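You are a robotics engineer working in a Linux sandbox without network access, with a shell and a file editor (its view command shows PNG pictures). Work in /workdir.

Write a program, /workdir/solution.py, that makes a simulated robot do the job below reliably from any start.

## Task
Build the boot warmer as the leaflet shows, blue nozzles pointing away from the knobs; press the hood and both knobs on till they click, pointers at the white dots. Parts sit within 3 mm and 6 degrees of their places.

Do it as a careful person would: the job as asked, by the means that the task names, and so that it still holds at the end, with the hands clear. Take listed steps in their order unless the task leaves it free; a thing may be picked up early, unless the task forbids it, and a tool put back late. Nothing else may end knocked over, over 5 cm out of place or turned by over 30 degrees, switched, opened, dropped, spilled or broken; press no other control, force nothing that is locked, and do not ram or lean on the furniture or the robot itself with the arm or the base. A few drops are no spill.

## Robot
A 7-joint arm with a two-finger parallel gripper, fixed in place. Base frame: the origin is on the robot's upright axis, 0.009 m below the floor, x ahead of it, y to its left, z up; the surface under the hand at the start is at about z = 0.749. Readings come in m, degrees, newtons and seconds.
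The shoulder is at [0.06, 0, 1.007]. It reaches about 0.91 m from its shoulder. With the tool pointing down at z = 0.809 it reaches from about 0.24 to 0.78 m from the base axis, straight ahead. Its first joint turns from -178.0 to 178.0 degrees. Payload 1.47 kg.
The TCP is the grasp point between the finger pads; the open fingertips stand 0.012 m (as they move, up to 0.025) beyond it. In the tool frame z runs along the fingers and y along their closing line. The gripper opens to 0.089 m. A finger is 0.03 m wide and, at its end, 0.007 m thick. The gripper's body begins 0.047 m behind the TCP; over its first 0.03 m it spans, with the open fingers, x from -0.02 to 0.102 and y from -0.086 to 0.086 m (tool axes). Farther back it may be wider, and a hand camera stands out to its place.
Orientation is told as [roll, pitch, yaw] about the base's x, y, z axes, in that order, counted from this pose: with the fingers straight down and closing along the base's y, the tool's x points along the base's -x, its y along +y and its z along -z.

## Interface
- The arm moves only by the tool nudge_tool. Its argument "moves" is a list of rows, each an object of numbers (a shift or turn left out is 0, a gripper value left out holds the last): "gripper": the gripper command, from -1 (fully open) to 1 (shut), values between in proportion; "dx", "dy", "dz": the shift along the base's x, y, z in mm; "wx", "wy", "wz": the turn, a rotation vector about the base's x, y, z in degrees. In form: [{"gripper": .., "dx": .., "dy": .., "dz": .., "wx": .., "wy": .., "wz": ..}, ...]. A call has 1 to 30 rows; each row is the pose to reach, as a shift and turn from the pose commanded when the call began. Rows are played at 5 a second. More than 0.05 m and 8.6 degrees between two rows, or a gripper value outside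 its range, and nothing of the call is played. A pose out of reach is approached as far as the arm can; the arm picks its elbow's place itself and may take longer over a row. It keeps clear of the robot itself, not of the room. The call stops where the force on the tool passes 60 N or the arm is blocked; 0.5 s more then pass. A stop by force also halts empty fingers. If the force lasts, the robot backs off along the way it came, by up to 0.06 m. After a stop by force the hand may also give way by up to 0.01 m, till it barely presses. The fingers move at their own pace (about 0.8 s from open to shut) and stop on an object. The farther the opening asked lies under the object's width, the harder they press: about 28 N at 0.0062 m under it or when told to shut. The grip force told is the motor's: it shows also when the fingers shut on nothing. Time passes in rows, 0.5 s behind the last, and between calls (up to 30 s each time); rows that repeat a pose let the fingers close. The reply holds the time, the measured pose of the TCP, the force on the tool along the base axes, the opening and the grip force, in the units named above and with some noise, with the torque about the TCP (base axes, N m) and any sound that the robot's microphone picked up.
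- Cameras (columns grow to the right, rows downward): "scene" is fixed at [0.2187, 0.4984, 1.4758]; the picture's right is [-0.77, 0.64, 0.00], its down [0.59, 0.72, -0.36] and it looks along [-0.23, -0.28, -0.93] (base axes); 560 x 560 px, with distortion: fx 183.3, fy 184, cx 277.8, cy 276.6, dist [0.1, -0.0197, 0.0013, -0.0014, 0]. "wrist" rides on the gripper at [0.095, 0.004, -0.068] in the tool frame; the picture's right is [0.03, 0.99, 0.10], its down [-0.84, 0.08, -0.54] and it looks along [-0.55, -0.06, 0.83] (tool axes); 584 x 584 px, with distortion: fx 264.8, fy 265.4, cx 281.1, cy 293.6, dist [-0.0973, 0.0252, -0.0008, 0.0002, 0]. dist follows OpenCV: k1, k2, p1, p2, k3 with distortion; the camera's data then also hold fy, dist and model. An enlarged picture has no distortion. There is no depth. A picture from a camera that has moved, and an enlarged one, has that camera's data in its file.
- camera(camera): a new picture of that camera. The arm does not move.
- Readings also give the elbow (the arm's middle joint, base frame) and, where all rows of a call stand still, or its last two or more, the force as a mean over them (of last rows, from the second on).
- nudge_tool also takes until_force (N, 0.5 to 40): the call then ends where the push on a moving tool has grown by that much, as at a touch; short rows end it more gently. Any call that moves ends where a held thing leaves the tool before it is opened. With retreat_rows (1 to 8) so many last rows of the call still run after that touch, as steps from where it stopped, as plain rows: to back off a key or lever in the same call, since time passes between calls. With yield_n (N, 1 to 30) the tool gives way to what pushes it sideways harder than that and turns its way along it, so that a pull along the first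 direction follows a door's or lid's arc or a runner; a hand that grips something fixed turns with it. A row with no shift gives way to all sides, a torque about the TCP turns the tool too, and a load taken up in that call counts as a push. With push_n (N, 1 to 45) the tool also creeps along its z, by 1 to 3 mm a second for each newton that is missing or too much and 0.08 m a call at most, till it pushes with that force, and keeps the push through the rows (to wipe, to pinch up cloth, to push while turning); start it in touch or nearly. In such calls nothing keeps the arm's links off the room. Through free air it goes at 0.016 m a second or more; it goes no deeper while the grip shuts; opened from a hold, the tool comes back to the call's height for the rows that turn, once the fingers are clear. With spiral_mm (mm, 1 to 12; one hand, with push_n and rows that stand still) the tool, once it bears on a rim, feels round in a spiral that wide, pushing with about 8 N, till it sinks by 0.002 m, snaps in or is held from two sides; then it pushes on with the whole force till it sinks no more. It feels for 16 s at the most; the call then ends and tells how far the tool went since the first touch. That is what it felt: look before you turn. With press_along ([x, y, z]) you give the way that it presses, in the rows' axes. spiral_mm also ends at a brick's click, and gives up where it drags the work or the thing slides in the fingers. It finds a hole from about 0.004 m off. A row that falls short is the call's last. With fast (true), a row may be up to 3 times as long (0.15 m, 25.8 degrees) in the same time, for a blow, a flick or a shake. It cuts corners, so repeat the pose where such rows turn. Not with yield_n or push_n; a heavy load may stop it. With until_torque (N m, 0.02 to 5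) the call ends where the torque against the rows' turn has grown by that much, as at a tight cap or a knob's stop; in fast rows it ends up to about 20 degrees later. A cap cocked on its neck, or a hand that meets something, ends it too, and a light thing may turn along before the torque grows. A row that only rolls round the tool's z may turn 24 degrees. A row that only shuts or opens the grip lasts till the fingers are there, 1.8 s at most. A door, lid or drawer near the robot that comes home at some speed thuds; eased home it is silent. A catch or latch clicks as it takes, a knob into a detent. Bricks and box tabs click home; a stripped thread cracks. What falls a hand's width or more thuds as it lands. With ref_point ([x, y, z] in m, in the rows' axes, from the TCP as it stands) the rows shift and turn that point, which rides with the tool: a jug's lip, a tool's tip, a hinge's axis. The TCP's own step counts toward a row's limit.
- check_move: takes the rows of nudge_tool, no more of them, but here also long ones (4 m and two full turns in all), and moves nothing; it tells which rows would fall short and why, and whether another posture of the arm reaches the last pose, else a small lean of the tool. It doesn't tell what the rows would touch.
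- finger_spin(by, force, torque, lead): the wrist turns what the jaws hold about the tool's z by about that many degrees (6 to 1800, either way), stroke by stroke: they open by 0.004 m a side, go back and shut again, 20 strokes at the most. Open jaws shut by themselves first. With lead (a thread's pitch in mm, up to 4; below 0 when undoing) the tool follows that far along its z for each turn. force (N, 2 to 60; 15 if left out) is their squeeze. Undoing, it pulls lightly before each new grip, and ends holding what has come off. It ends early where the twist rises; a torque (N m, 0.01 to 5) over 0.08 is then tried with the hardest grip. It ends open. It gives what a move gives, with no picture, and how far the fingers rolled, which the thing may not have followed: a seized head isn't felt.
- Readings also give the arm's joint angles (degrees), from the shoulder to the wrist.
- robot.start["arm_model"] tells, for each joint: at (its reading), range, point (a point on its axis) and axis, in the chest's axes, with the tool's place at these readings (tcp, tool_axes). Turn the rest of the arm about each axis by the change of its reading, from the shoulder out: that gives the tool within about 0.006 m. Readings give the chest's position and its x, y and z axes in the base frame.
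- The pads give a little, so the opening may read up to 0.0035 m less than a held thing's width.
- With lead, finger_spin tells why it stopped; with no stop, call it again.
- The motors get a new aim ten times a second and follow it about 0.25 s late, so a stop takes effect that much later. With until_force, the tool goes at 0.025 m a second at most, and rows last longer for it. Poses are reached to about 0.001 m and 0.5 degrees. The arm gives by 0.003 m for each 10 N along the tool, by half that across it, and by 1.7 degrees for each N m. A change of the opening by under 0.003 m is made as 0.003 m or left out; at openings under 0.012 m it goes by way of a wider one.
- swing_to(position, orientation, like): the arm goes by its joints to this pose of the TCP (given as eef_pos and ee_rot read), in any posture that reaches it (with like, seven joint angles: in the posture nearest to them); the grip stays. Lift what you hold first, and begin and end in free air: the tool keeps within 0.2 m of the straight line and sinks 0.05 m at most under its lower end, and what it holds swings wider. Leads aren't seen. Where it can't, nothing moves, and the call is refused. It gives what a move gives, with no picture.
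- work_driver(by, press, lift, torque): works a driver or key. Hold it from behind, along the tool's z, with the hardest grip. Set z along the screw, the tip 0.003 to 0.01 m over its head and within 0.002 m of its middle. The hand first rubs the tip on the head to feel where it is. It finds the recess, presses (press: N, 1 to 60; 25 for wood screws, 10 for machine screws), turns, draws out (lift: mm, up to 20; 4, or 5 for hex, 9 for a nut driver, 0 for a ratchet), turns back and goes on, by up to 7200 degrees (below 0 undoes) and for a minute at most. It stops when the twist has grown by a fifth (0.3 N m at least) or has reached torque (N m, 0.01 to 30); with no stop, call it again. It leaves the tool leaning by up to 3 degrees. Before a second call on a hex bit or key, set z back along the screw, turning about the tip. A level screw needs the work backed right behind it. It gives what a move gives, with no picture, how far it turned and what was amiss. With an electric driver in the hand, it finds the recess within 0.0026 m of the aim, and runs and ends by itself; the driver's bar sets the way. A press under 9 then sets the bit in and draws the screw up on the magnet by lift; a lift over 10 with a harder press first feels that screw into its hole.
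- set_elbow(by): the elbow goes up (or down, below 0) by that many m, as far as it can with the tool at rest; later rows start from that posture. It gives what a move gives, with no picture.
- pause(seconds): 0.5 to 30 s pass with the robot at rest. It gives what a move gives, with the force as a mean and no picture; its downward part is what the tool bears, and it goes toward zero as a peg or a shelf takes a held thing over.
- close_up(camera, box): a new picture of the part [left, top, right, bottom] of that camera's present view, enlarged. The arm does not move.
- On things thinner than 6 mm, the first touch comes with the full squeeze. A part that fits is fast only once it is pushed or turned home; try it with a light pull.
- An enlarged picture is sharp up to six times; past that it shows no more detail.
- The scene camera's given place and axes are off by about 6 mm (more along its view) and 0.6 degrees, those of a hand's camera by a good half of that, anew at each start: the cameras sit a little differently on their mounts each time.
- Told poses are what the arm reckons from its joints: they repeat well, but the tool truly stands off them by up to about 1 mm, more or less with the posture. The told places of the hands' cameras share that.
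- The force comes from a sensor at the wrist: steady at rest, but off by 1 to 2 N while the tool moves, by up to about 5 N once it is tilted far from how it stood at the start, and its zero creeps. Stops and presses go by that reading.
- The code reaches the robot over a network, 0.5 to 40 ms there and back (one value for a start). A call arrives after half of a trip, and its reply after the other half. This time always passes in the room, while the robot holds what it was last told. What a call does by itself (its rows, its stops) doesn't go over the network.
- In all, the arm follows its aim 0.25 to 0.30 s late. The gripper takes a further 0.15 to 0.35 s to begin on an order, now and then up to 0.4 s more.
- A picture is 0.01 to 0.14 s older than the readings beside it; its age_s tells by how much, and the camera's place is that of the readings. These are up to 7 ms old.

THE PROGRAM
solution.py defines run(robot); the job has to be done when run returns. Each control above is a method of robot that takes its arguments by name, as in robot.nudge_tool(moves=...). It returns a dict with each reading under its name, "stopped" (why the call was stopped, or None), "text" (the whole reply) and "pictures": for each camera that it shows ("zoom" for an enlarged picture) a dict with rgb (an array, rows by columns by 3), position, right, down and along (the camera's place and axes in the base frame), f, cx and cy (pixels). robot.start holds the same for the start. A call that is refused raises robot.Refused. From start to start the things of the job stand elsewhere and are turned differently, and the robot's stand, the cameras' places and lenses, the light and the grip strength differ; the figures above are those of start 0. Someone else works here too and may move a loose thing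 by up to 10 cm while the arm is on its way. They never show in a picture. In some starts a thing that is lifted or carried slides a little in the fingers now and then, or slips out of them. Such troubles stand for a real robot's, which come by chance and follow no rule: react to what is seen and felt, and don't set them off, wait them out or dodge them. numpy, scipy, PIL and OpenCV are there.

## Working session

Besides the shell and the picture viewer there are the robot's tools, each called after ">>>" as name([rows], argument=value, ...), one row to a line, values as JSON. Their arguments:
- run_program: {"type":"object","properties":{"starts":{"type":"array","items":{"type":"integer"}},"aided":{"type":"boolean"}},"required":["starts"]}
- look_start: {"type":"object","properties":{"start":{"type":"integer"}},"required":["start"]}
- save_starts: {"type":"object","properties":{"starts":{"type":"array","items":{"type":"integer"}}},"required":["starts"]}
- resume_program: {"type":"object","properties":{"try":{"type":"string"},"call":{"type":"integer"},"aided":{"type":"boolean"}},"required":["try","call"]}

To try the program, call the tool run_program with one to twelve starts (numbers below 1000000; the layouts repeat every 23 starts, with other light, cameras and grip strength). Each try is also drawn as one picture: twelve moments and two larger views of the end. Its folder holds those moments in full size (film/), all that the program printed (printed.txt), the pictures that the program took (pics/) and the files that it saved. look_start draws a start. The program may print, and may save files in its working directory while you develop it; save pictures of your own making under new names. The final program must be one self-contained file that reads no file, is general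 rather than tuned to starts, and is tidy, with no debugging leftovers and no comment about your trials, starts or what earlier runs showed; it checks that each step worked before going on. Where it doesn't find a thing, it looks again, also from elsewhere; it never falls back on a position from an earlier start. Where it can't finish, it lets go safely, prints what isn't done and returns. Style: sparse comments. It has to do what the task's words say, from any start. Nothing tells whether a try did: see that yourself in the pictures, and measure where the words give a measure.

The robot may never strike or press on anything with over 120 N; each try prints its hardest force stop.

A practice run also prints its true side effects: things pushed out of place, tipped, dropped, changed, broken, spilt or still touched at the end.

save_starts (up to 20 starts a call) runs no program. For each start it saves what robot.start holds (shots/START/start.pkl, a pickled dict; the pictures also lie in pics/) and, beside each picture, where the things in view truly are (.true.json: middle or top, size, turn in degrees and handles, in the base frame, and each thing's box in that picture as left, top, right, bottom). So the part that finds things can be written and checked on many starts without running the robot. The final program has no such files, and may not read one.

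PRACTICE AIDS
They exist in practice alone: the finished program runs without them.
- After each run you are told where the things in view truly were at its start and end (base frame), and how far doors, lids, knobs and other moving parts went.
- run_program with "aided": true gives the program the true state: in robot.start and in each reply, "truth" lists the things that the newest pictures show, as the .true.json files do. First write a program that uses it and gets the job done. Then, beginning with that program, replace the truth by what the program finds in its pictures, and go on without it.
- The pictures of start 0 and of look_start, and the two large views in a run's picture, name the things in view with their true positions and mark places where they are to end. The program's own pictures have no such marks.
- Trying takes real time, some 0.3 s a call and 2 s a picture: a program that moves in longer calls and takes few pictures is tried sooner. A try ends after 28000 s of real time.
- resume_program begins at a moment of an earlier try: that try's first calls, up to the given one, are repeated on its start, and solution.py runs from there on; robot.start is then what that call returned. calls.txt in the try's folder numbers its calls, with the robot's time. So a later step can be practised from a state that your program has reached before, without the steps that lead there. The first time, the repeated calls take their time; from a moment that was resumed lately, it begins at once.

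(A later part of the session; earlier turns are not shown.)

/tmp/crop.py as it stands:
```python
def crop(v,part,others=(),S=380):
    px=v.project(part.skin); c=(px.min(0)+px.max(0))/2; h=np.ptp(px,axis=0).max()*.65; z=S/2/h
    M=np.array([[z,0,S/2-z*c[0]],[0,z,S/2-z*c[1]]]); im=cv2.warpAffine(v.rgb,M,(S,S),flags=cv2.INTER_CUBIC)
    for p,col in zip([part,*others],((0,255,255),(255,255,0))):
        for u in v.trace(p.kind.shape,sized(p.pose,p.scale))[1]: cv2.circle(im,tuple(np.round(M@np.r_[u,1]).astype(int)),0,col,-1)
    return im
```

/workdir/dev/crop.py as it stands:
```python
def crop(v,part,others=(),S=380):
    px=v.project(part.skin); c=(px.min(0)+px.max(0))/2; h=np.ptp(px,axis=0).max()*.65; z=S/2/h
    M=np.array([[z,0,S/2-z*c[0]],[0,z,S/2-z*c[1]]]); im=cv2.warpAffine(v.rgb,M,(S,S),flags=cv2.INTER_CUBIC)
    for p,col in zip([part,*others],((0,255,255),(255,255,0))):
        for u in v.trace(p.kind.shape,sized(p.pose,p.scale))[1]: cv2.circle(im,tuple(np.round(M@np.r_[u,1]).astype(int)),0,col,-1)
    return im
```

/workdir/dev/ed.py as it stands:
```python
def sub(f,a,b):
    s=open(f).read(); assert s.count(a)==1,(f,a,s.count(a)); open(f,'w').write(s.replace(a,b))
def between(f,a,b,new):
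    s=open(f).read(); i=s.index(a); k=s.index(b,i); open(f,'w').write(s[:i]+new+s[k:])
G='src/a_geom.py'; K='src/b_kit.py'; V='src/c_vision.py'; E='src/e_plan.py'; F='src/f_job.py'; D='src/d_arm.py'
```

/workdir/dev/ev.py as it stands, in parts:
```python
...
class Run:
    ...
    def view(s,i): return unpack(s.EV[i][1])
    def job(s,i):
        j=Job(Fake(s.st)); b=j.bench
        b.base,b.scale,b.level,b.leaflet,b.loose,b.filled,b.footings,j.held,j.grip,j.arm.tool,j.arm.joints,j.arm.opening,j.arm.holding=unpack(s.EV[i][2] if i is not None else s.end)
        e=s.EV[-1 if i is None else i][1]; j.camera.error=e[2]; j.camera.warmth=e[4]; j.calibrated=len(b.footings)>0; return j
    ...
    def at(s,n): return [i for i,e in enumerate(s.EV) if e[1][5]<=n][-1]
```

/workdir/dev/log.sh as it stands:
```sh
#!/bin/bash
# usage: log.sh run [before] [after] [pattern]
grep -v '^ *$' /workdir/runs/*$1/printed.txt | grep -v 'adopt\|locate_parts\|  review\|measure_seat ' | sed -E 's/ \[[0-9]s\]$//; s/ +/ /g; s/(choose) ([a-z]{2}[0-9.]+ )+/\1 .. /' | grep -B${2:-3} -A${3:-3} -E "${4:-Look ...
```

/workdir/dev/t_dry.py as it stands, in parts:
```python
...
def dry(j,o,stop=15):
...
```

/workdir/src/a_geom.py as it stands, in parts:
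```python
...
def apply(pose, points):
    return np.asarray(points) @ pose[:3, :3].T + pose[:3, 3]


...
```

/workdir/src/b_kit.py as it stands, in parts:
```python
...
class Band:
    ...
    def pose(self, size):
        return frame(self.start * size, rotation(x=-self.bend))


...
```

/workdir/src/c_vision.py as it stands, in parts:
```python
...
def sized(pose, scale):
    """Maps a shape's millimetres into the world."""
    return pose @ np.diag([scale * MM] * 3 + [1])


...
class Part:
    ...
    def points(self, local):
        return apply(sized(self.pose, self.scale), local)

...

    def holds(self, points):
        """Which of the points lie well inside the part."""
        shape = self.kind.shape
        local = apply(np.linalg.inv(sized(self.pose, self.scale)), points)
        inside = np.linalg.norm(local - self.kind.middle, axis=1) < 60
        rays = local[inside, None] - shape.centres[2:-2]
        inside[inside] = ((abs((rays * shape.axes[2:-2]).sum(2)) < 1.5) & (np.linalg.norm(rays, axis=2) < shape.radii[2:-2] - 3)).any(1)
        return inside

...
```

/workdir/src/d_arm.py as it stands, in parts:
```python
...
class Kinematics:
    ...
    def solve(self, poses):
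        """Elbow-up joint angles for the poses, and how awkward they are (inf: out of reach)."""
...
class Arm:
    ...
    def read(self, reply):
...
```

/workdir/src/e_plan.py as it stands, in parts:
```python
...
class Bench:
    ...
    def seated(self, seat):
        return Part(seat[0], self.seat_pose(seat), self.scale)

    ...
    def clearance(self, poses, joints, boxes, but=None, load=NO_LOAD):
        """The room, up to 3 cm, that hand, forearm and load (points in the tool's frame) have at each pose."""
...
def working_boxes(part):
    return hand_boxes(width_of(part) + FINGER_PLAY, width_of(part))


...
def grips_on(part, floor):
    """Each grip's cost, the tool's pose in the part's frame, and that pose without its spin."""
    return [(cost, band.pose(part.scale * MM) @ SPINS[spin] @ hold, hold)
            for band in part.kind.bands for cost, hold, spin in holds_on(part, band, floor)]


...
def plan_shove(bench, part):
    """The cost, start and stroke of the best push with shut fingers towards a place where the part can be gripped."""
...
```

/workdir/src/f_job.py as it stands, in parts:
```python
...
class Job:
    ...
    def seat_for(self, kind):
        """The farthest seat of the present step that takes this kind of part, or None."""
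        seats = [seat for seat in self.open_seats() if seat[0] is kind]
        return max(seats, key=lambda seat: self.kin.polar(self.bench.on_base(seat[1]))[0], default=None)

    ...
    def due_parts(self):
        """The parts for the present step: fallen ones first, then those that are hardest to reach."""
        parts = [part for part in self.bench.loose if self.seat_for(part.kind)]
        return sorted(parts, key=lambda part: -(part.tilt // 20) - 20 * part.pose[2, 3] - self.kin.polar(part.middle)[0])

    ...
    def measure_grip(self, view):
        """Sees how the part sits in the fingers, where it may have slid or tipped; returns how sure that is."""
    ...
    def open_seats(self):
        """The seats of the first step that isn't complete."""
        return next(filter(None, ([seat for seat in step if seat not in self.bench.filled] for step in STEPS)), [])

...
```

>>> run_program(starts=[109,110,111,112,113,114,115,116,117,118], aided=true)

```text
start 109: the program ran to its end; ended at 785 s after 542 calls; force stops 0; side effects: none; picture: runs/029_start109/film.png
truly, at the start (base frame, m): blower base middle [0.365, 0.468, 0.78], turned -39.0 degrees; air pipe middle [0.177, 0.319, 0.79], turned 50.0 degrees; air pipe middle [0.089, 0.548, 0.79], turned -150.0 degrees; air pipe middle [0.123, 0.417, 0.79], turned 10.0 degrees; air pipe middle [0.55, 0.158, 0.79], turned 3.0 degrees; air pipe middle [0.702, 0.344, 0.79], turned 37.0 degrees; air pipe middle [0.741, 0.284, 0.79], turned -72.0 degrees; glove nozzle middle [0.533, 0.087, 0.784], turned -68.0 degrees; boot nozzle middle [0.019, 0.62, 0.78], turned -16.0 degrees; glove nozzle middle [0.237, 0.636, 0.784], turned 32.0 degrees; boot nozzle middle [0.598, 0.292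, 0.78], turned 111.0 degrees; air filter middle [0.351, 0.306, 0.76], turned -138.0 degrees; scent cartridge middle [0.525, 0.344, 0.761], turned 161.0 degrees; filter hood middle [0.31, 0.237, 0.763], turned 75.0 degrees; timer knob middle [0.471, 0.276, 0.751], turned 178.0 degrees; heat knob middle [0.4, 0.136, 0.751], turned -125.0 degrees
truly, at the end (base frame, m): blower base middle [0.365, 0.468, 0.78], turned -39.0 degrees; air pipe middle [0.478, 0.434, 0.927], turned 11.0 degrees; air pipe middle [0.478, 0.434, 0.848], turned -34.0 degrees; air pipe middle [0.307, 0.572, 0.927], turned -13.0 degrees; air pipe middle [0.421, 0.479, 0.848], turned 54.0 degrees; air pipe middle [0.365, 0.526, 0.848], turned 163.0 degrees; air pipe middle [0.307, 0.572, 0.848], turned -111.0 degrees; glove nozzle middle [0.421, 0.479, 0.92], turned -107.0 degrees; boot nozzle middle [0.485, 0.443, 0.995], turned -38.0 degrees; glove nozzle middle [0.365, 0.526, 0.92], turned 144.0 degrees; boot nozzle middle [0.315, 0.581, 0.995], turned -39.0 degrees; air filter middle [0.252, 0.504, 0.819], turned -178.0 degrees; scent cartridge middle [0.315, 0.453, 0.821], turned 123.0 degrees; filter hood middle [0.252, 0.503, 0.822], turned 37.0 degrees; timer knob middle [0.376, 0.403, 0.81], turned -38.0 degrees; heat knob middle [0.429, 0.36, 0.81], turned -38.0 degrees
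                                                                                                                                                                                                                                                                                                                                                                                                                                                                                                                                                                                                                                                                                                                                                                                                                                                                                                                                                                                                                                                                                                                                                                                                                                                                                                                                                                                                                                                                                                                                                                                                                                                                                                                                                                                                                                                                                                                                                                                                                                                                                                                                                                                                                                                                                                                                                                                                                                                                                                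                                 
END filled 15 calls 542 t 785 cpu 94 | worst [1.25 1.57 1.  ]  |

start 110: the program ran to its end; ended at 1823 s after 1095 calls; force stops 0; side effects: none; picture: runs/029_start110/film.png
truly, at the start (base frame, m): blower base middle [0.672, 0.027, 0.787], turned -85.0 degrees; air pipe middle [0.423, -0.119, 0.797], turned 14.0 degrees; air pipe middle [0.548, 0.285, 0.797], turned -63.0 degrees; air pipe middle [0.432, -0.279, 0.797], turned 45.0 degrees; air pipe middle [0.453, 0.271, 0.797], turned -158.0 degrees; air pipe middle [0.541, -0.309, 0.797], turned -127.0 degrees; air pipe middle [0.676, 0.299, 0.797], turned 53.0 degrees; glove nozzle middle [0.814, 0.292, 0.791], turned -29.0 degrees; boot nozzle middle [0.678, -0.414, 0.787], turned 139.0 degrees; glove nozzle middle [0.862, 0.17, 0.791], turned 11.0 degrees; boot nozzle middle [0.61, -0.306, 0.787], turned 24.0 degrees; air filter middle [0.514, 0.147, 0.767], turned -170.0 degrees; scent cartridge middle [0.692, -0.204, 0.768], turned 114.0 degrees; filter hood middle [0.432, 0.002, 0.77], turned -57.0 degrees; timer knob middle [0.514, -0.219, 0.758], turned -63.0 degrees; heat knob middle [0.507, -0.118, 0.758], turned 135.0 degrees
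truly, at the end (base frame, m): blower base middle [0.672, 0.027, 0.787], turned -85.0 degrees; air pipe middle [0.526, 0.3, 0.797], turned -4.0 degrees; air pipe middle [0.676, 0.082, 0.826], turned -19.0 degrees; air pipe middle [0.725, -0.078, 0.935], turned 155.0 degrees; air pipe middle [0.713, 0.068, 0.856], turned -94.0 degrees; air pipe middle [0.719, -0.005, 0.856], turned -84.0 degrees; air pipe middle [0.725, -0.078, 0.856], turned 148.0 degrees; glove nozzle middle [0.713, 0.068, 0.929], turned -100.0 degrees; boot nozzle middle [0.678, -0.414, 0.787], turned 139.0 degrees; glove nozzle middle [0.719, -0.005, 0.929], turned 121.0 degrees; boot nozzle middle [0.61, -0.306, 0.787], turned 24.0 degrees; air filter middle [0.618, 0.134, 0.826], turned 105.0 degrees; scent cartridge middle [0.625, 0.053, 0.828], turned 29.0 degrees; filter hood middle [0.618, 0.134, 0.829], turned -97.0 degrees; timer knob middle [0.632, -0.027, 0.818], turned -85.0 degrees; heat knob middle [0.638, -0.095, 0.818], turned -84.0 degrees
                                                                                                                                                                                                                                                                                                                                                                                                                                                                                                                                                                                                                                                                                                                                                                                                                                                                                                                                                                                                                                                                                                                                                                                                                                                                                                                                                                                                           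                                                                                                                                                                                                                                                                                                                                                                                                                                                                                                                                                                                                                                                                                                                                                                                                                            
END filled 11 calls 1095 t 1823 cpu 650 | worst [467.06 216.99 109.  ] air pipe [ 0.43 38.01  0.  ] air pipe [  1.06 -32.99   0.  ] boot nozzle [ 467.06 -216.99  | air pipe hangs loose in fingers; air pipe hangs loose in fingers; arm was stopped; arm was stopped; arm was stopped; arm was stopped; arm was stopped; arm was stopped; arm was stopped

start 111: the program ran to its end; ended at 1026 s after 724 calls; force stops 0; side effects: none; picture: runs/029_start111/film.png
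truly, at the start (base frame, m): blower base middle [0.51, 0.328, 0.774], turned -29.0 degrees; air pipe middle [0.754, 0.027, 0.784], turned 177.0 degrees; air pipe middle [0.581, 0.078, 0.784], turned 104.0 degrees; air pipe middle [0.298, 0.51, 0.784], turned 0.0 degrees; air pipe middle [0.568, 0.486, 0.784], turned -75.0 degrees; air pipe middle [0.262, 0.592, 0.784], turned -57.0 degrees; air pipe middle [0.396, 0.558, 0.784], turned 179.0 degrees; glove nozzle middle [0.394, 0.209, 0.778], turned 45.0 degrees; boot nozzle middle [0.664, -0.015, 0.774], turned -22.0 degrees; glove nozzle middle [0.757, 0.196, 0.778], turned -112.0 degrees; boot nozzle middle [0.218, 0.46, 0.774], turned -93.0 degrees; air filter middle [0.372, 0.142, 0.754], turned 147.0 degrees; scent cartridge middle [0.305, 0.642, 0.755], turned -158.0 degrees; filter hood middle [0.227, 0.351, 0.757], turned -166.0 degrees; timer knob middle [0.507, 0.148, 0.745], turned -39.0 degrees; heat knob middle [0.535, 0.004, 0.745], turned 41.0 degrees
truly, at the end (base frame, m): blower base middle [0.51, 0.328, 0.774], turned -29.0 degrees; air pipe middle [0.563, 0.348, 0.842], turned 164.0 degrees; air pipe middle [0.436, 0.421, 0.92], turned -135.0 degrees; air pipe middle [0.628, 0.313, 0.92], turned -14.0 degrees; air pipe middle [0.627, 0.313, 0.842], turned -44.0 degrees; air pipe middle [0.436, 0.421, 0.842], turned -87.0 degrees; air pipe middle [0.499, 0.385, 0.842], turned 150.0 degrees; glove nozzle middle [0.5, 0.385, 0.914], turned -149.0 degrees; boot nozzle middle [0.634, 0.323, 0.988], turned -32.0 degrees; glove nozzle middle [0.563, 0.348, 0.914], turned 144.0 degrees; boot nozzle middle [0.442, 0.431, 0.988], turned -29.0 degrees; scent cartridge middle [0.463, 0.305, 0.814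], turned 172.0 degrees; filter hood middle [0.393, 0.344, 0.816], turned -135.0 degrees; timer knob middle [0.532, 0.266, 0.804], turned -30.0 degrees; heat knob middle [0.591, 0.232, 0.804], turned -29.0 degrees
                                                                                                                                                                                                                                                                                                                                                                                                                                                                                                                                                                                                                                                                                                                                                                                                                                                                                                                                                                                                                                                                                                                                                                                                                                                                                                                                                                                                                                                                                                                                                                                                                                                                                                                                                                                                                                                                                                                                                                                                                                                                                                                                                                                                                                                                          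                                                                                                                                                                                             
END filled 15 calls 724 t 1026 cpu 134 | worst [1.66 1.57 3.  ]  | part shifted in fingers; boot nozzle is not where it was

start 112: the program ran to its end; ended at 880 s after 586 calls; force stops 0; side effects: none; picture: runs/029_start112/film.png
truly, at the start (base frame, m): blower base middle [0.494, 0.01, 0.782], turned -84.0 degrees; air pipe middle [0.32, 0.067, 0.791], turned 85.0 degrees; air pipe middle [0.435, 0.344, 0.791], turned 153.0 degrees; air pipe middle [0.66, 0.34, 0.791], turned 1.0 degrees; air pipe middle [0.585, -0.223, 0.791], turned -148.0 degrees; air pipe middle [0.641, -0.055, 0.791], turned 6.0 degrees; air pipe middle [0.711, -0.326, 0.791], turned 60.0 degrees; glove nozzle middle [0.505, 0.315, 0.785], turned -32.0 degrees; boot nozzle middle [0.575, 0.35, 0.782], turned 139.0 degrees; glove nozzle middle [0.473, 0.46, 0.785], turned 120.0 degrees; boot nozzle middle [0.374, -0.277, 0.782], turned 78.0 degrees; air filter middle [0.344, -0.114, 0.763], turned 142.0 degrees; scent cartridge middle [0.288, 0.215, 0.764], turned -144.0 degrees; filter hood middle [0.721, 0.202, 0.766], turned -50.0 degrees; timer knob middle [0.275, -0.102, 0.754], turned -151.0 degrees; heat knob middle [0.317, -0.224, 0.754], turned -29.0 degrees
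truly, at the end (base frame, m): blower base middle [0.494, 0.01, 0.782], turned -84.0 degrees; air pipe middle [0.525, 0.119, 0.922], turned 106.0 degrees; air pipe middle [0.547, -0.09, 0.922], turned 85.0 degrees; air pipe middle [0.54, -0.02, 0.847], turned -38.0 degrees; air pipe middle [0.533, 0.049, 0.847], turned 129.0 degrees; air pipe middle [0.525, 0.119, 0.847], turned -49.0 degrees; air pipe middle [0.547, -0.09, 0.847], turned -83.0 degrees; glove nozzle middle [0.533, 0.05, 0.916], turned 34.0 degrees; boot nozzle middle [0.558, -0.088, 0.987], turned -84.0 degrees; glove nozzle middle [0.54, -0.02, 0.916], turned -174.0 degrees; boot nozzle middle [0.536, 0.12, 0.987], turned -85.0 degrees; scent cartridge middle [0.45, 0.033, 0.821], turned 147.0 degrees; filter hood middle [0.442, 0.11, 0.822], turned -88.0 degrees; timer knob middle [0.458, -0.042, 0.811], turned -83.0 degrees; heat knob middle [0.465, -0.106, 0.811], turned -85.0 degrees
                                                                                                                                                                                                                                                                                                                                                                                                                                                                                                                                                                                                                                                                                                                                                                                                                                                                                                                                                                                                                                                                                                                                                                                                                                                                                                                                                                                                                                                                                  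                                                                                                                                                                                                                                                                                                                                                                                                                                                                                                                                                                                                                                                                                                                                                                                                                                                                                                                                                                                                                                              
END filled 15 calls 586 t 880 cpu 105 | worst [1.38 1.19 1.  ]  |

start 113: the program ran to its end; ended at 805 s after 561 calls; force stops 0; side effects: none; picture: runs/029_start113/film.png
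truly, at the start (base frame, m): blower base middle [0.425, 0.449, 0.785], turned -26.0 degrees; air pipe middle [0.273, 0.668, 0.795], turned -61.0 degrees; air pipe middle [0.074, 0.528, 0.795], turned -12.0 degrees; air pipe middle [0.645, 0.248, 0.795], turned 88.0 degrees; air pipe middle [0.139, 0.638, 0.795], turned -121.0 degrees; air pipe middle [0.7, 0.199, 0.795], turned 2.0 degrees; air pipe middle [0.756, 0.284, 0.795], turned 68.0 degrees; glove nozzle middle [0.157, 0.526, 0.788], turned -9.0 degrees; boot nozzle middle [0.158, 0.776, 0.784], turned 75.0 degrees; glove nozzle middle [0.571, 0.211, 0.788], turned -118.0 degrees; boot nozzle middle [0.431, 0.276, 0.784], turned -55.0 degrees; air filter middle [0.306, 0.349, 0.765], turned -53.0 degrees; scent cartridge middle [0.229, 0.375, 0.766], turned -36.0 degrees; filter hood middle [0.217, 0.564, 0.768], turned -144.0 degrees; timer knob middle [0.518, 0.158, 0.756], turned 106.0 degrees; heat knob middle [0.338, 0.277, 0.756], turned 58.0 degrees
truly, at the end (base frame, m): blower base middle [0.425, 0.449, 0.785], turned -26.0 degrees; air pipe middle [0.477, 0.473, 0.853], turned -101.0 degrees; air pipe middle [0.346, 0.536, 0.931], turned -23.0 degrees; air pipe middle [0.542, 0.441, 0.931], turned 167.0 degrees; air pipe middle [0.346, 0.536, 0.853], turned -116.0 degrees; air pipe middle [0.412, 0.505, 0.853], turned 7.0 degrees; air pipe middle [0.542, 0.441, 0.853], turned 44.0 degrees; glove nozzle middle [0.412, 0.504, 0.924], turned 86.0 degrees; boot nozzle middle [0.548, 0.451, 0.999], turned -26.0 degrees; glove nozzle middle [0.478, 0.473, 0.924], turned -99.0 degrees; boot nozzle middle [0.351, 0.547, 0.999], turned -25.0 degrees; air filter middle [0.308, 0.457, 0.823], turned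 -79.0 degrees; scent cartridge middle [0.38, 0.422, 0.824], turned -62.0 degrees; filter hood middle [0.308, 0.457, 0.826], turned -96.0 degrees; timer knob middle [0.451, 0.388, 0.815], turned -27.0 degrees; heat knob middle [0.512, 0.358, 0.815], turned -27.0 degrees
                                                                                                                                                                                                                                                                                                                                                                                                                                                                                                                                                                                                                                                                                                                                                                                                                                                                                                                                                                                                                                                                                                                                                                                                                                                                                                                                                                                                                                                                                                                                                                                                                                                                                                                                                                                                                                                                                                                                                                                                                                                                                                                                                                                                                 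                                                                                                                                                                                                                                                                                                               
END filled 15 calls 561 t 805 cpu 105 | worst [1.33 0.76 1.  ]  |

start 114: the program ran to its end; ended at 1066 s after 747 calls; force stops 0; side effects: none; picture: runs/029_start114/film.png
truly, at the start (base frame, m): blower base middle [0.42, 0.388, 0.776], turned -29.0 degrees; air pipe middle [0.437, 0.139, 0.786], turned -123.0 degrees; air pipe middle [0.509, 0.517, 0.786], turned -66.0 degrees; air pipe middle [0.026, 0.654, 0.786], turned -64.0 degrees; air pipe middle [0.215, 0.338, 0.786], turned 23.0 degrees; air pipe middle [0.222, 0.435, 0.786], turned 71.0 degrees; air pipe middle [0.794, 0.146, 0.786], turned -171.0 degrees; glove nozzle middle [0.559, 0.06, 0.78], turned 27.0 degrees; boot nozzle middle [0.153, 0.647, 0.776], turned 106.0 degrees; glove nozzle middle [0.615, 0.305, 0.78], turned -30.0 degrees; boot nozzle middle [0.252, 0.601, 0.776], turned 38.0 degrees; air filter middle [0.383, 0.24, 0.758], turned -156.0 degrees; scent cartridge middle [0.351, 0.169, 0.759], turned 25.0 degrees; filter hood middle [0.407, 0.62, 0.761], turned 153.0 degrees; timer knob middle [0.499, 0.059, 0.749], turned 41.0 degrees; heat knob middle [0.575, 0.233, 0.749], turned -18.0 degrees
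truly, at the end (base frame, m): blower base middle [0.42, 0.388, 0.776], turned -29.0 degrees; air pipe middle [0.531, 0.374, 0.915], turned -17.0 degrees; air pipe middle [0.471, 0.408, 0.841], turned -81.0 degrees; air pipe middle [0.411, 0.441, 0.841], turned -95.0 degrees; air pipe middle [0.35, 0.475, 0.915], turned -5.0 degrees; air pipe middle [0.35, 0.475, 0.841], turned 55.0 degrees; air pipe middle [0.531, 0.374, 0.841], turned -4.0 degrees; glove nozzle middle [0.412, 0.44, 0.909], turned 115.0 degrees; boot nozzle middle [0.537, 0.384, 0.979], turned -30.0 degrees; glove nozzle middle [0.471, 0.409, 0.909], turned -29.0 degrees; boot nozzle middle [0.356, 0.484, 0.979], turned -30.0 degrees; scent cartridge middle [0.376, 0.366, 0.815], turned -8.0 degrees; filter hood middle [0.31, 0.403, 0.816], turned -85.0 degrees; timer knob middle [0.441, 0.329, 0.805], turned -30.0 degrees; heat knob middle [0.497, 0.298, 0.805], turned -30.0 degrees
                                                                                                                                                                                                                                                                                                                                                                                                                                                                                                                                                                                                                                                                                                                                                                                                                                                                                                                                                                                                                                                                                                                                                                                                                                                                                                                                                                                                                                                                                      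                                                                                                                                                                                                                                                                                                                                                                                                                                                                                                                                                                                                                                                                                                                                                                                                                                                                                                                                                                                     
END filled 15 calls 747 t 1066 cpu 136 | worst [2.33 0.75 1.  ]  | part shifted in fingers; part slipped out of fingers

start 115: the program ran to its end; ended at 1172 s after 756 calls; force stops 0; side effects: none; picture: runs/029_start115/film.png
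truly, at the start (base frame, m): blower base middle [0.301, 0.466, 0.786], turned -38.0 degrees; air pipe middle [-0.046, 0.474, 0.796], turned 134.0 degrees; air pipe middle [0.006, 0.636, 0.796], turned -84.0 degrees; air pipe middle [0.017, 0.501, 0.796], turned -49.0 degrees; air pipe middle [0.532, 0.376, 0.796], turned -24.0 degrees; air pipe middle [0.439, 0.584, 0.796], turned -30.0 degrees; air pipe middle [0.44, 0.207, 0.796], turned 118.0 degrees; glove nozzle middle [-0.026, 0.729, 0.79], turned 0.0 degrees; boot nozzle middle [0.551, 0.454, 0.786], turned 34.0 degrees; glove nozzle middle [0.159, 0.63, 0.79], turned -46.0 degrees; boot nozzle middle [0.549, 0.203, 0.786], turned -116.0 degrees; air filter middle [0.203, 0.363, 0.767], turned -1.0 degrees; scent cartridge middle [0.196, 0.296, 0.768], turned 86.0 degrees; filter hood middle [0.334, 0.251, 0.77], turned -168.0 degrees; timer knob middle [0.452, 0.133, 0.758], turned 141.0 degrees; heat knob middle [0.295, 0.204, 0.758], turned 57.0 degrees
truly, at the end (base frame, m): blower base middle [0.301, 0.466, 0.786], turned -39.0 degrees; air pipe middle [0.245, 0.566, 0.928], turned 17.0 degrees; air pipe middle [0.3, 0.522, 0.852], turned -122.0 degrees; air pipe middle [0.411, 0.434, 0.852], turned -103.0 degrees; air pipe middle [0.356, 0.478, 0.852], turned 28.0 degrees; air pipe middle [0.245, 0.566, 0.852], turned 82.0 degrees; air pipe middle [0.411, 0.434, 0.928], turned -161.0 degrees; glove nozzle middle [0.3, 0.521, 0.922], turned -23.0 degrees; boot nozzle middle [0.252, 0.575, 0.994], turned -39.0 degrees; glove nozzle middle [0.356, 0.478, 0.922], turned 80.0 degrees; boot nozzle middle [0.418, 0.443, 0.994], turned -40.0 degrees; air filter middle [0.192, 0.5, 0.824], turned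 -39.0 degrees; scent cartridge middle [0.253, 0.451, 0.825], turned 48.0 degrees; filter hood middle [0.192, 0.499, 0.827], turned -57.0 degrees; timer knob middle [0.313, 0.403, 0.816], turned -38.0 degrees; heat knob middle [0.364, 0.362, 0.816], turned -38.0 degrees
                                                                                                                                                                                                                                                                                                                                                                                                                                                                                                                                                                                                                                                                                                                                                                                                                                                                                                                                                                                                                                                                                                                                                                                                                                                                                                                                                                                                                                                                                                                                                                                                                                                                                                                                                                                                                                                                                                                                                                                                                                                                                                                                                                                                                 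                                                                                                                                                                                                                                                     
END filled 15 calls 756 t 1172 cpu 284 | worst [2.01 0.56 1.  ]  | part slipped out of fingers; air pipe is not where it was

start 116: the program ran to its end; ended at 886 s after 588 calls; force stops 0; side effects: none; picture: runs/029_start116/film.png
truly, at the start (base frame, m): blower base middle [0.469, 0.354, 0.781], turned -60.0 degrees; air pipe middle [0.291, 0.306, 0.791], turned 123.0 degrees; air pipe middle [0.426, 0.616, 0.791], turned 128.0 degrees; air pipe middle [0.807, 0.072, 0.791], turned -166.0 degrees; air pipe middle [0.583, 0.021, 0.791], turned -137.0 degrees; air pipe middle [0.269, 0.489, 0.791], turned -114.0 degrees; air pipe middle [0.669, 0.144, 0.791], turned 89.0 degrees; glove nozzle middle [0.686, 0.034, 0.784], turned 61.0 degrees; boot nozzle middle [0.269, 0.599, 0.78], turned 79.0 degrees; glove nozzle middle [0.245, 0.387, 0.784], turned 36.0 degrees; boot nozzle middle [0.782, 0.0, 0.78], turned 138.0 degrees; air filter middle [0.348, 0.124, 0.76], turned -162.0 degrees; scent cartridge middle [0.144, 0.408, 0.761], turned -7.0 degrees; filter hood middle [0.316, 0.239, 0.763], turned -67.0 degrees; timer knob middle [0.599, 0.155, 0.75], turned 104.0 degrees; heat knob middle [0.505, -0.074, 0.75], turned -158.0 degrees
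truly, at the end (base frame, m): blower base middle [0.469, 0.354, 0.781], turned -60.0 degrees; air pipe middle [0.566, 0.281, 0.931], turned 77.0 degrees; air pipe middle [0.489, 0.41, 0.851], turned -142.0 degrees; air pipe middle [0.451, 0.475, 0.851], turned -120.0 degrees; air pipe middle [0.451, 0.475, 0.931], turned -47.0 degrees; air pipe middle [0.565, 0.281, 0.851], turned -83.0 degrees; air pipe middle [0.527, 0.345, 0.851], turned 134.0 degrees; glove nozzle middle [0.489, 0.41, 0.925], turned -119.0 degrees; boot nozzle middle [0.462, 0.482, 1.001], turned -60.0 degrees; glove nozzle middle [0.527, 0.346, 0.925], turned -172.0 degrees; boot nozzle middle [0.576, 0.287, 1.001], turned -60.0 degrees; air filter middle [0.373, 0.429, 0.82], turned 138.0 degrees; scent cartridge middle [0.415, 0.358, 0.821], turned -52.0 degrees; filter hood middle [0.373, 0.429, 0.824], turned 54.0 degrees; timer knob middle [0.456, 0.287, 0.812], turned -60.0 degrees; heat knob middle [0.491, 0.227, 0.812], turned -60.0 degrees
                                                                                                                                                                                                                                                                                                                                                                                                                                                                                                                                                                                                                                                                                                                                                                                                                                                                                                                                                                                                                                                                                                                                                                                                                                                                                                                                                                                                               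                                                                                                                                                                                                                                                                                                                                                                                                                                                                                                                                                                                                                                                                                                                                                                                                                                                                                                                                                                                                                                                                                      
END filled 15 calls 588 t 886 cpu 96 | worst [2.62 0.89 0.  ] air pipe [ 2.62 -0.61  0.  ] |

start 117: the program ran to its end; ended at 858 s after 578 calls; force stops 0; side effects: none; picture: runs/029_start117/film.png
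truly, at the start (base frame, m): blower base middle [0.531, 0.152, 0.773], turned -87.0 degrees; air pipe middle [0.553, 0.398, 0.782], turned 42.0 degrees; air pipe middle [0.645, -0.202, 0.782], turned 120.0 degrees; air pipe middle [0.739, -0.079, 0.782], turned -154.0 degrees; air pipe middle [0.674, 0.383, 0.782], turned -14.0 degrees; air pipe middle [0.575, -0.243, 0.782], turned -134.0 degrees; air pipe middle [0.402, 0.44, 0.782], turned 13.0 degrees; glove nozzle middle [0.375, 0.353, 0.777], turned -31.0 degrees; boot nozzle middle [0.531, 0.564, 0.773], turned -135.0 degrees; glove nozzle middle [0.583, -0.091, 0.777], turned -27.0 degrees; boot nozzle middle [0.432, -0.098, 0.773], turned 56.0 degrees; air filter middle [0.406, 0.547, 0.755], turned -90.0 degrees; scent cartridge middle [0.319, 0.168, 0.756], turned 99.0 degrees; filter hood middle [0.35, 0.285, 0.758], turned -2.0 degrees; timer knob middle [0.423, -0.174, 0.746], turned 176.0 degrees; heat knob middle [0.353, 0.001, 0.746], turned 46.0 degrees
truly, at the end (base frame, m): blower base middle [0.531, 0.152, 0.773], turned -87.0 degrees; air pipe middle [0.574, 0.121, 0.837], turned -28.0 degrees; air pipe middle [0.577, 0.052, 0.837], turned 54.0 degrees; air pipe middle [0.57, 0.188, 0.837], turned 115.0 degrees; air pipe middle [0.566, 0.256, 0.837], turned -56.0 degrees; air pipe middle [0.566, 0.256, 0.91], turned 144.0 degrees; air pipe middle [0.577, 0.053, 0.91], turned -57.0 degrees; glove nozzle middle [0.574, 0.121, 0.904], turned -58.0 degrees; boot nozzle middle [0.577, 0.257, 0.974], turned -87.0 degrees; glove nozzle middle [0.57, 0.189, 0.904], turned 6.0 degrees; boot nozzle middle [0.589, 0.053, 0.974], turned -87.0 degrees; air filter middle [0.484, 0.252, 0.809],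 turned -146.0 degrees; scent cartridge middle [0.489, 0.177, 0.811], turned 57.0 degrees; filter hood middle [0.484, 0.252, 0.812], turned 2.0 degrees; timer knob middle [0.492, 0.103, 0.801], turned -85.0 degrees; heat knob middle [0.496, 0.04, 0.801], turned -85.0 degrees
                                                                                                                                                                                                                                                                                                                                                                                                                                                                                                                                                                                                                                                                                                                                                                                                                                                                                                                                                                                                                                                                                                                                                                                                                                                                                                                                                                                                                                                                                                                                                                                                                                                                                                                                                                                                                                                                                                                                                                                                                                                                                                                                                                                                            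                                                                                                                                                                                                                                                                                                                     
END filled 15 calls 578 t 858 cpu 96 | worst [0.96 1.49 2.  ]  |

start 118: the program ran to its end; ended at 1255 s after 928 calls; force stops 0; side effects: none; picture: runs/029_start118/film.png
truly, at the start (base frame, m): blower base middle [0.329, 0.524, 0.784], turned -40.0 degrees; air pipe middle [0.61, 0.32, 0.794], turned -79.0 degrees; air pipe middle [0.597, 0.464, 0.794], turned 170.0 degrees; air pipe middle [0.021, 0.611, 0.794], turned -2.0 degrees; air pipe middle [0.422, 0.678, 0.794], turned -93.0 degrees; air pipe middle [0.162, 0.682, 0.794], turned -112.0 degrees; air pipe middle [0.602, 0.241, 0.794], turned -81.0 degrees; glove nozzle middle [-0.031, 0.711, 0.787], turned -168.0 degrees; boot nozzle middle [0.089, 0.816, 0.783], turned 143.0 degrees; glove nozzle middle [0.485, 0.252, 0.787], turned 166.0 degrees; boot nozzle middle [0.017, 0.496, 0.783], turned 145.0 degrees; air filter middle [0.144, 0.451, 0.764], turned 36.0 degrees; scent cartridge middle [0.215, 0.396, 0.765], turned -113.0 degrees; filter hood middle [0.263, 0.332, 0.767], turned -31.0 degrees; timer knob middle [0.498, 0.394, 0.754], turned 179.0 degrees; heat knob middle [0.348, 0.333, 0.754], turned -82.0 degrees
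truly, at the end (base frame, m): blower base middle [0.364, 0.566, 0.784], turned -42.0 degrees; air pipe middle [0.475, 0.526, 0.852], turned 16.0 degrees; air pipe middle [0.366, 0.624, 0.852], turned -83.0 degrees; air pipe middle [0.312, 0.673, 0.931], turned -14.0 degrees; air pipe middle [0.312, 0.673, 0.852], turned -104.0 degrees; air pipe middle [0.421, 0.575, 0.852], turned -94.0 degrees; air pipe middle [0.476, 0.526, 0.931], turned 132.0 degrees; glove nozzle middle [0.367, 0.625, 0.925], turned 131.0 degrees; boot nozzle middle [0.32, 0.683, 1.0], turned -41.0 degrees; glove nozzle middle [0.421, 0.575, 0.925], turned -27.0 degrees; boot nozzle middle [0.484, 0.534, 1.0], turned -42.0 degrees; air filter middle [0.253, 0.608, 0.822], turned 44.0 degrees; scent cartridge middle [0.313, 0.553, 0.824], turned -153.0 degrees; filter hood middle [0.253, 0.608, 0.826], turned 107.0 degrees; timer knob middle [0.372, 0.5, 0.814], turned -43.0 degrees; heat knob middle [0.422, 0.454, 0.814], turned -43.0 degrees
                                                                                                                                                                                                                                                                                                                                                                                                                                                                                                                                                                                                                                                                                                                                                                                                                                                                                                                                                                                                                                                                                                                                                                                                                                                                                                                                                                                                                     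                                                                                                                                                                                                                                                                                                                                                                                                                                                                                                                                                                                                                                                                                                                                                                                                                                                                                                                                                                                                                                                                                  
END filled 15 calls 928 t 1255 cpu 140 | worst [1.82 1.2  1.  ]  | base is not where it was
```

```bash
cd /workdir; dev/log.sh 029_start110 4 3 | head -70; grep review runs/029_start110/printed.txt | head -5
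```

```text
 measure_seated #310 air pipe [ 0.47 -0.08 0. ] tilt 0.1 m0.87
 next_part #310 == air pipe r0.57 b-33 tilt -0 t415
 inspect #315 [ 0.39 0.4 -0.02 0.02 -0.03 -0.01] m0.82
 measure_grip #328 [ 0.19 0.16 2.08 0.57 0.45 -0.01] m0.43
Looking again: the air pipe hangs loose in the fingers.
 measure_grip #329 [ 0.38 0.3 -0.48 0.31 -0.24 -0.01] m0.46
 let_go #338 None
 choose .. miss [] next 
--
 measure_seated #516 air pipe [ 0.53 0.26 -0. ] tilt 0.2 m0.87
 next_part #516 == air pipe r0.38 b-18 tilt -10 t783
 inspect #521 [-0.08 0.47 0.02 -0. 0.01 -0.01] m0.82
 measure_grip #533 [ 4.84 0.66 3.28 -1.6 3.04 -0.84] m0.31
Looking again: the air pipe hangs loose in the fingers.
 measure_grip #534 [ 6.11 -0.65 1.72 -1.17 -6.67 -1.09] m0.36
 let_go #541 None
 choose .. miss ['air pipe'] next 
--
 next_part #608 == air pipe r0.56 b33 tilt 20 t952
 inspect #613 [ 0.94 0.1 0.12 -0.03 0.06 -0.04] m0.88
 measure_grip #624 [ 0.54 0.18 1.11 -0.08 0.62 0.13] m0.82
 #625 t988 {'until_force': 8} p[706.1 144.1 913.3] F[-0.8 -0.1 0.2] o38.7 stopped in row 5: touch
Looking again: the arm was stopped.
 measure_grip #626 [ 0.05 0.14 -0.33 0.09 -0.59 -0.13] m0.76
 let_go #633 None
 choose .. miss ['air pipe'] next 
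--
 next_part #685 == air pipe r0.55 b33 tilt 20 t1085
 inspect #690 [ 0.82 0.21 -0.16 -0.03 -0. -0.01] m0.89
 measure_grip #703 [-0.82 0.39 -0.08 0.09 0.22 -0.14] m0.78
 #704 t1121 {'until_force': 8} p[706.4 144.2 912.2] F[-0.3 -0.5 -0.1] o39.6 stopped in row 5: touch
Looking again: the arm was stopped.
 measure_grip #705 [-0.02 0.01 0.17 0.01 -0.12 -0.01] m0.85
 let_go #712 None
 choose .. miss ['air pipe'] next 
--
 next_part #760 == air pipe r0.55 b33 tilt 20 t1221
 inspect #765 [ 0.85 0.45 0.09 -0.04 0.04 -0.01] m0.89
 measure_grip #776 [-0.37 0.16 0.22 -0.1 0.39 0.14] m0.78
 #777 t1258 {'until_force': 8} p[705.9 144.3 912.5] F[-0.4 0.1 -1.2] o40.0 stopped in row 5: touch
Looking again: the arm was stopped.
 measure_grip #778 [-0.03 0.12 0.09 0.08 -0.07 -0.13] m0.82
 let_go #786 None
 choose .. miss ['air pipe'] next 
--
 next_part #840 == air pipe r0.55 b33 tilt 20 t1365
 inspect #845 [ 0.95 -0.12 0.1 -0.04 0.02 0.02] m0.89
 measure_grip #856 [ 0.65 0.26 -0.05 -0.07 0.26 0.11] m0.80
 #857 t1401 {'until_force': 8} p[706.6 144.1 912.7] F[-0.3 0.1 -0.2] o39.6 stopped in row 5: touch
Looking again: the arm was stopped.
 measure_grip #858 [-0.12 0.05 0.05 -0. -0.03 0. ] m0.84
 let_go #865 None
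 choose .. miss ['air pipe'] next 
--
 next_part #917 == air pipe r0.55 b33 tilt 20 t1502
 inspect #922 [ 0.79 -0.32 0.06 -0.06 0.04 0.02] m0.88
 measure_grip #933 [ 0.26 0.2 -0.16 -0.19 0.44 0.28] m0.79
 #934 t1538 {'until_force': 8} p[706.2 144.6 912.4] F[-0.1 -0.5 -0.9] o39.3 stopped in row 5: touch
Looking again: the arm was stopped.
 measure_grip #935 [-0.13 0.18 0.09 0.27 -0.22 -0.4 ] m0.84
 let_go #942 None
 choose .. miss ['air pipe'] next 
--
 next_part #995 == air pipe r0.55 b33 tilt 20 t1638
 inspect #1000 [ 0.87 0.01 0.03 -0.03 0.04 -0.01] m0.89
 measure_grip #1011 [-0.51 -0. 0.05 -0.27 0.21 0.32] m0.79
 #1012 t1674 {'until_force': 8} p[705.7 144.4 912.1] F[ 0. -1. -0.6] o38.7 stopped in row 5: touch
Looking again: the arm was stopped.
 measure_grip #1013 [ 0.19 0.19 -0.05 0.25 -0.61 -0.36] m0.78
 let_go #1020 None
  review #373 ai0.82/-0 he0.72/-2 ti0.69/-2 sc0.68/-0 fi0.85/0 [0s]
  review #591 ai0.70/-0 gl0.79/0 gl0.73/-0 ai!0.10/-0 ai!0.13/-0 he0.73/-1 ti0.68/-1 sc0.67/-0 fi0.81/0 [1s]
  review #669 ai0.71/-0 gl0.77/-0 gl0.77/0 he0.75/-1 ti0.71/-1 sc0.63/0 fi0.79/0 [0s]
  review #742 ai0.69/-0 gl0.79/-0 gl0.77/0 he0.73/-2 ti0.68/-2 sc0.60/-0 fi0.82/0 [0s]
  review #823 ai0.70/0 gl0.79/0 gl0.72/0 he0.73/-2 ti0.69/-1 sc0.66/-0 fi0.81/0 [0s]
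```

```bash
cd /workdir; cat > /tmp/a.py <<'EOF'
exec(open('/workdir/dev/ev.py').read()); exec(open('/workdir/dev/crop.py').read())
R=Run('029_start110')
for n,nm,o,r in R.LOG:
    if 522<=n<=545: print(n,nm,o,round(r['time_s'],1),np.array(r['eef_pos'])*1e3,r['opening'],r['force'],r.get('heard'),str(r['stopped'])[:30])
ims=[]
for n in (327,532):
    i=R.at(n); v=R.view(i); j=R.job(i); j.measure_grip(v); ims.append(crop(v,j.held))
last=None
for e in R.EV:
    c=[(x['centre']) for x in e[3] if x['name']=='air pipe' and x['centre'][1]>.075 and x['centre'][1]<.25]
    if c!=last and 505<e[1][5]<610: print(e[0],e[1][5],c); last=c
for n in (533,591):
    i=R.at(n); ims.append(cv2.resize(R.view(i).rgb,(380,380)))
cv2.imwrite('v/a.png',np.hstack(ims)[...,::-1])
EOF
python /tmp/a.py
```

```text
522 nudge_tool {} 798.3 [ 431.6 -114.5  872.1] 0.0508 [-0.1, -0.3, 0.0] None None
523 nudge_tool {'until_force': 8} 801.3 [ 422.9 -118.   813.5] 0.0508 [0.0, -0.1, 0.1] None None
524 nudge_tool {} 803.2 [ 422.9 -117.9  813.6] 0.0387 [-0.2, -0.2, 0.1] None None
525 nudge_tool {} 804.5 [ 422.9 -118.1  844.1] 0.0387 [-0.3, -0.6, -1.0] None None
526 nudge_tool {} 806.8 [ 556.1 -161.6  844. ] 0.0387 [-0.8, 0.6, 2.4] None None
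527 nudge_tool {} 808.6 [ 555.6 -161.7  890.4] 0.0387 [-0.6, -0.4, -1.2] None None
528 nudge_tool {} 812.8 [624.6 -12.5 962.5] 0.0387 [0.1, -0.1, -1.0] None None
529 nudge_tool {} 816.5 [646.1 128.2 998.8] 0.0387 [0.1, -0.2, -0.5] None None
530 nudge_tool {'until_force': 8} 819.5 [705.4 141.8 997.3] 0.0387 [-0.2, -0.4, -0.9] None None
531 nudge_tool {} 820.5 [705.3 142.1 997.7] 0.0387 [-0.2, -0.1, -1.0] None None
535 nudge_tool {} 825.6 [ 705.   141.8 1058.1] 0.0387 [-0.1, 0.2, -1.2] None None
536 nudge_tool {} 828.4 [523.2 296.  910.6] 0.0387 [-0.4, -0.4, -0.7] None None
537 nudge_tool {'until_force': 8} 829.1 [523.3 296.4 909.9] 0.0387 [-0.4, -0.2, -1.1] None None
538 nudge_tool {} 830.1 [523.3 296.4 910. ] 0.0387 [-0.4, -0.2, -1.1] None None
539 nudge_tool {'until_force': 4} 835.6 [523.8 296.5 844.1] 0.0387 [-0.2, -0.4, 0.0] None stopped in row 25: the force o
540 nudge_tool {} 836.8 [523.8 296.5 844. ] 0.0501 [-0.1, -0.4, -0.7] None None
541 nudge_tool {} 838.6 [518.4 286.4 903.3] 0.0504 [-0.7, -0.1, -0.7] None None
542 nudge_tool {} 839.4 [518.5 286.6 903.1] 0.0504 [-0.7, 0.0, -0.8] None None
543 swing_to {} 841.4 [ 302.6  317.7 1119. ] 0.0501 [-0.3, 0.0, -0.7] None None
544 nudge_tool {} 842.2 [ 303.4  317.9 1117.9] 0.0501 [-0.4, -0.2, -0.6] None None
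545 nudge_tool {} 843.1 [ 303.4  317.9 1117.8] 0.0501 [-0.3, -0.2, -0.4] None None
place 508 [[0.706, 0.142, 0.856]]
place 532 [[0.711, 0.149, 0.952], [0.708, 0.143, 0.857]]
views_from 546 [[0.677, 0.082, 0.826]]
```

View /workdir/v/a.png

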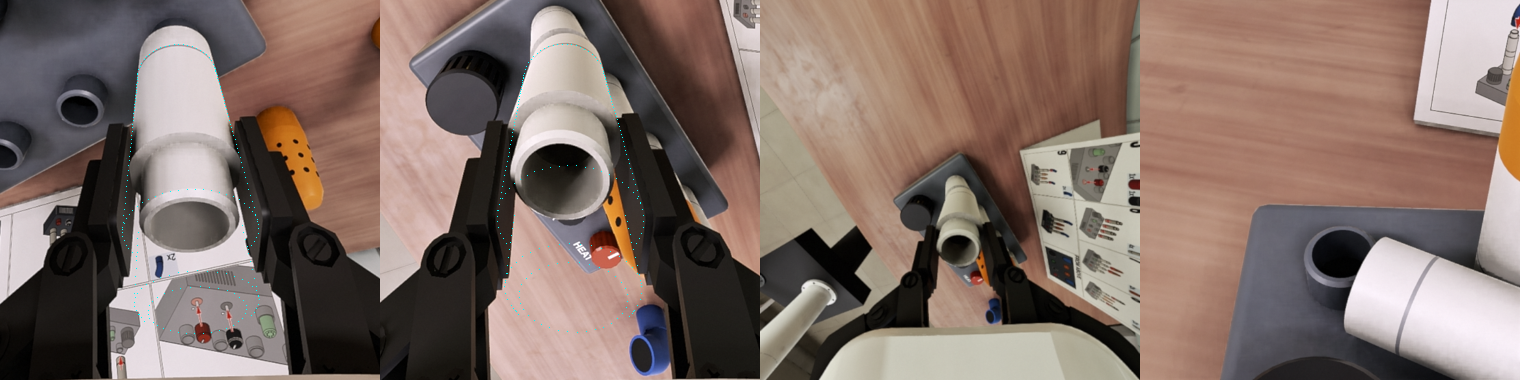

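```bash
cd /workdir; cat dev/t_find.py; dev/log.sh 029_start110 0 14 "let_go #541" | cut -c1-140
```

```text
# replays surveys offline: t_find.py RUN... ; confirm is replaced by a comparison with the truth
exec(open('/workdir/dev/ev.py').read())
for name in sys.argv[1:]:
    name,_,sel=name.partition(':')
    R=Run(name); wide=[i for i in R.idx('views_from') if R.EV[i][1][1].get('dist') is not None]
    groups=np.split(wide,np.flatnonzero(np.diff(wide)>1)+1)
    for gi,g in enumerate(groups):
        if sel and str(gi) not in sel.split(','): continue
        if gi: g=g[-7:]
        j=R.job(min(g[-1]+1,len(R.EV)-1)); B=j.bench; V=[R.view(i) for i in g]; T=[x for i in g for x in R.EV[i][3]]
        for v in V: v.warmth=j.camera.warmth; v.correct(j.camera.error)
        real=lambda p:any(x['name']==p.kind.name and np.linalg.norm(x['centre']-p.middle)<.018 for x in T)
        out=[]
        def confirm(kind,c):
            c=[(m,p) for m,p in c if B.has_room_for(p)]; out.append(kind.name[:5]+':')
            for p in choose(c,[kind]*2,.45)[0]:
                out.append('%.2f%s'%([m for m,q in c if q is p][0],'+' if real(p) else 'F'))
                if real(p): B.loose.append(p); return True
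        j.confirm=confirm; t=time.time(); j.locate_parts(V)
        print(name,gi,'n',len(g),'missing',15-len(B.loose)-len(B.filled),'false',[p.kind.name for p in B.loose if not real(p)],*out,'%.0fs'%(time.time()-t),flush=True)
 let_go #541 None
 choose .. miss ['air pipe'] next 
 choose miss ['air pipe', 'air pipe'] next 
 confirm #591 air pipe False False
 choose pi~0.75 miss ['air pipe'] next air pi0.34
 confirm #608 air pipe True at [675.94 81.74 826.27] tilt 90 m0.85
 next_part #608 == air pipe r0.56 b33 tilt 20 t952
 inspect #613 [ 0.94 0.1 0.12 -0.03 0.06 -0.04] m0.88
 measure_grip #624 [ 0.54 0.18 1.11 -0.08 0.62 0.13] m0.82
 #625 t988 {'until_force': 8} p[706.1 144.1 913.3] F[-0.8 -0.1 0.2] o38.7 stopped in row 5: touch
Looking again: the arm was stopped.
 measure_grip #626 [ 0.05 0.14 -0.33 0.09 -0.59 -0.13] m0.76
 let_go #633 None
 choose .. miss ['air pipe'] next 
 choose miss ['air pipe', 'air pipe'] next 
```

```bash
cd /workdir; cat > /tmp/e.py <<'EOF'
exec(open('dev/ed.py').read())
sub(F,'''        """The parts for the present step: fallen ones first, then those that are hardest to reach."""
        parts = [part for part in self.bench.loose if self.seat_for(part.kind)]
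''','''        """The parts that block the present step, or else those that it needs: fallen ones first, then the farthest."""
        bench = self.bench
        parts = ([part for part in bench.loose if any(bench.seated(seat).holds(part.skin, 2).any() for seat in self.open_seats())]
                 or [part for part in bench.loose if self.seat_for(part.kind)])
''')
sub(V,'''    def holds(self, points):
        """Which of the points lie well inside the part."""''','''    def holds(self, points, margin=-3):
        """Which of the points lie inside the part, if it were so many millimetres thicker."""''')
sub(V,'''        inside[inside] = ((abs((rays * shape.axes[2:-2]).sum(2)) < 1.5) & (np.linalg.norm(rays, axis=2) < shape.radii[2:-2] - 3)).any(1)
''','''        level = abs((rays * shape.axes[2:-2]).sum(2)) < 1.5
        inside[inside] = (level & (np.linalg.norm(rays, axis=2) < shape.radii[2:-2] + margin)).any(1)
''')
EOF
python /tmp/e.py; cat > /tmp/a.py <<'EOF'
exec(open('/workdir/dev/t_dry.py').read())
R=Run('029_start110'); j=R.job(R.at(613)); o=[]; t=time.time()
print([(p.kind.name,p.middle) for p in j.due_parts()])
p=j.due_parts()[0]
print(plan_shove(j.bench,p))
dry(j,o,12); print(o,time.time()-t,p.middle)
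EOF
python /tmp/a.py
```

```text
[('air pipe', array([0.68, 0.08, 0.83]))]
(np.float64(11.488666948099635), array([[-0.9 ,  0.43,  0.05,  0.71],
       [ 0.37,  0.83, -0.42,  0.15],
       [-0.23, -0.36, -0.91,  0.85],
       [ 0.  ,  0.  ,  0.  ,  1.  ]]), array([-0.02, -0.04,  0.  ]))
['PUSH'] 59.372300148010254 [0.66 0.05 0.83]
```

```bash
cd /workdir; cat > /tmp/a.py <<'EOF'
exec(open('/workdir/dev/t_dry.py').read())
R=Run('029_start110'); j=R.job(R.at(613)); o=[]; t=time.time(); b=j.bench
p=j.due_parts()[0]
inv=np.linalg.inv(sized(b.base,b.scale))
print(apply(inv,p.points([(0,0,0),(0,0,93)])),[s[1] for s in b.filled][5:])
G=np.array([g for _,g,_ in grips_on(p,-1)]); P=p.pose@G; q,s=j.kin.solve(P); c=b.clearance(P,q,working_boxes(p),p); print(len(G),np.sort(c[np.isfinite(s)])[-5:]*1e3)
_ps=plan_shove
def plan_shove(b,p):
    r=_ps(b,p); print('shove',apply(inv,p.middle),r[0],r[2] is not None and r[2]@b.base[:3,:3]); return r
dry(j,o,15); print(o,time.time()-t,p.middle,len(b.filled))
EOF
timeout 550 python /tmp/a.py
```

```text
(no output)
```

```bash
cd /workdir; timeout 300 python -u /tmp/a.py
```

```text
[[-93.14  27.13  74.26]
 [ -7.54  -9.23  74.22]] [(105, 42, 56.0), (35, 42, 56.0), (-35, 42, 56.0), (35, 42, 131.0), (-35, 42, 131.0), (105, 42, 131.0)]
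92 [-3.57 -0.02 -0.02  1.12  2.03]
shove [-50.34   8.95  74.24] 11.488666948099635 [ 0.03 -0.02  0.  ]
shove [-17.4  -10.07  74.24] 11.362928640795555 [-0.03  0.02  0.  ]
shove [-50.34   8.95  74.24] 11.721218808040522 [ 0.03 -0.02  0.  ]
shove [-17.4  -10.07  74.24] 11.362928640795552 [-0.03  0.02  0.  ]
shove [-50.34   8.95  74.24] 11.72121880804052 [ 0.03 -0.02  0.  ]
shove [-17.4  -10.07  74.24] 11.362928640795552 [-0.03  0.02  0.  ]
shove [-50.34   8.95  74.24] 11.72121880804052 [ 0.03 -0.02  0.  ]
shove [-17.4  -10.07  74.24] 11.362928640795552 [-0.03  0.02  0.  ]
shove [-50.34   8.95  74.24] 11.721218808040522 [ 0.03 -0.02  0.  ]
```

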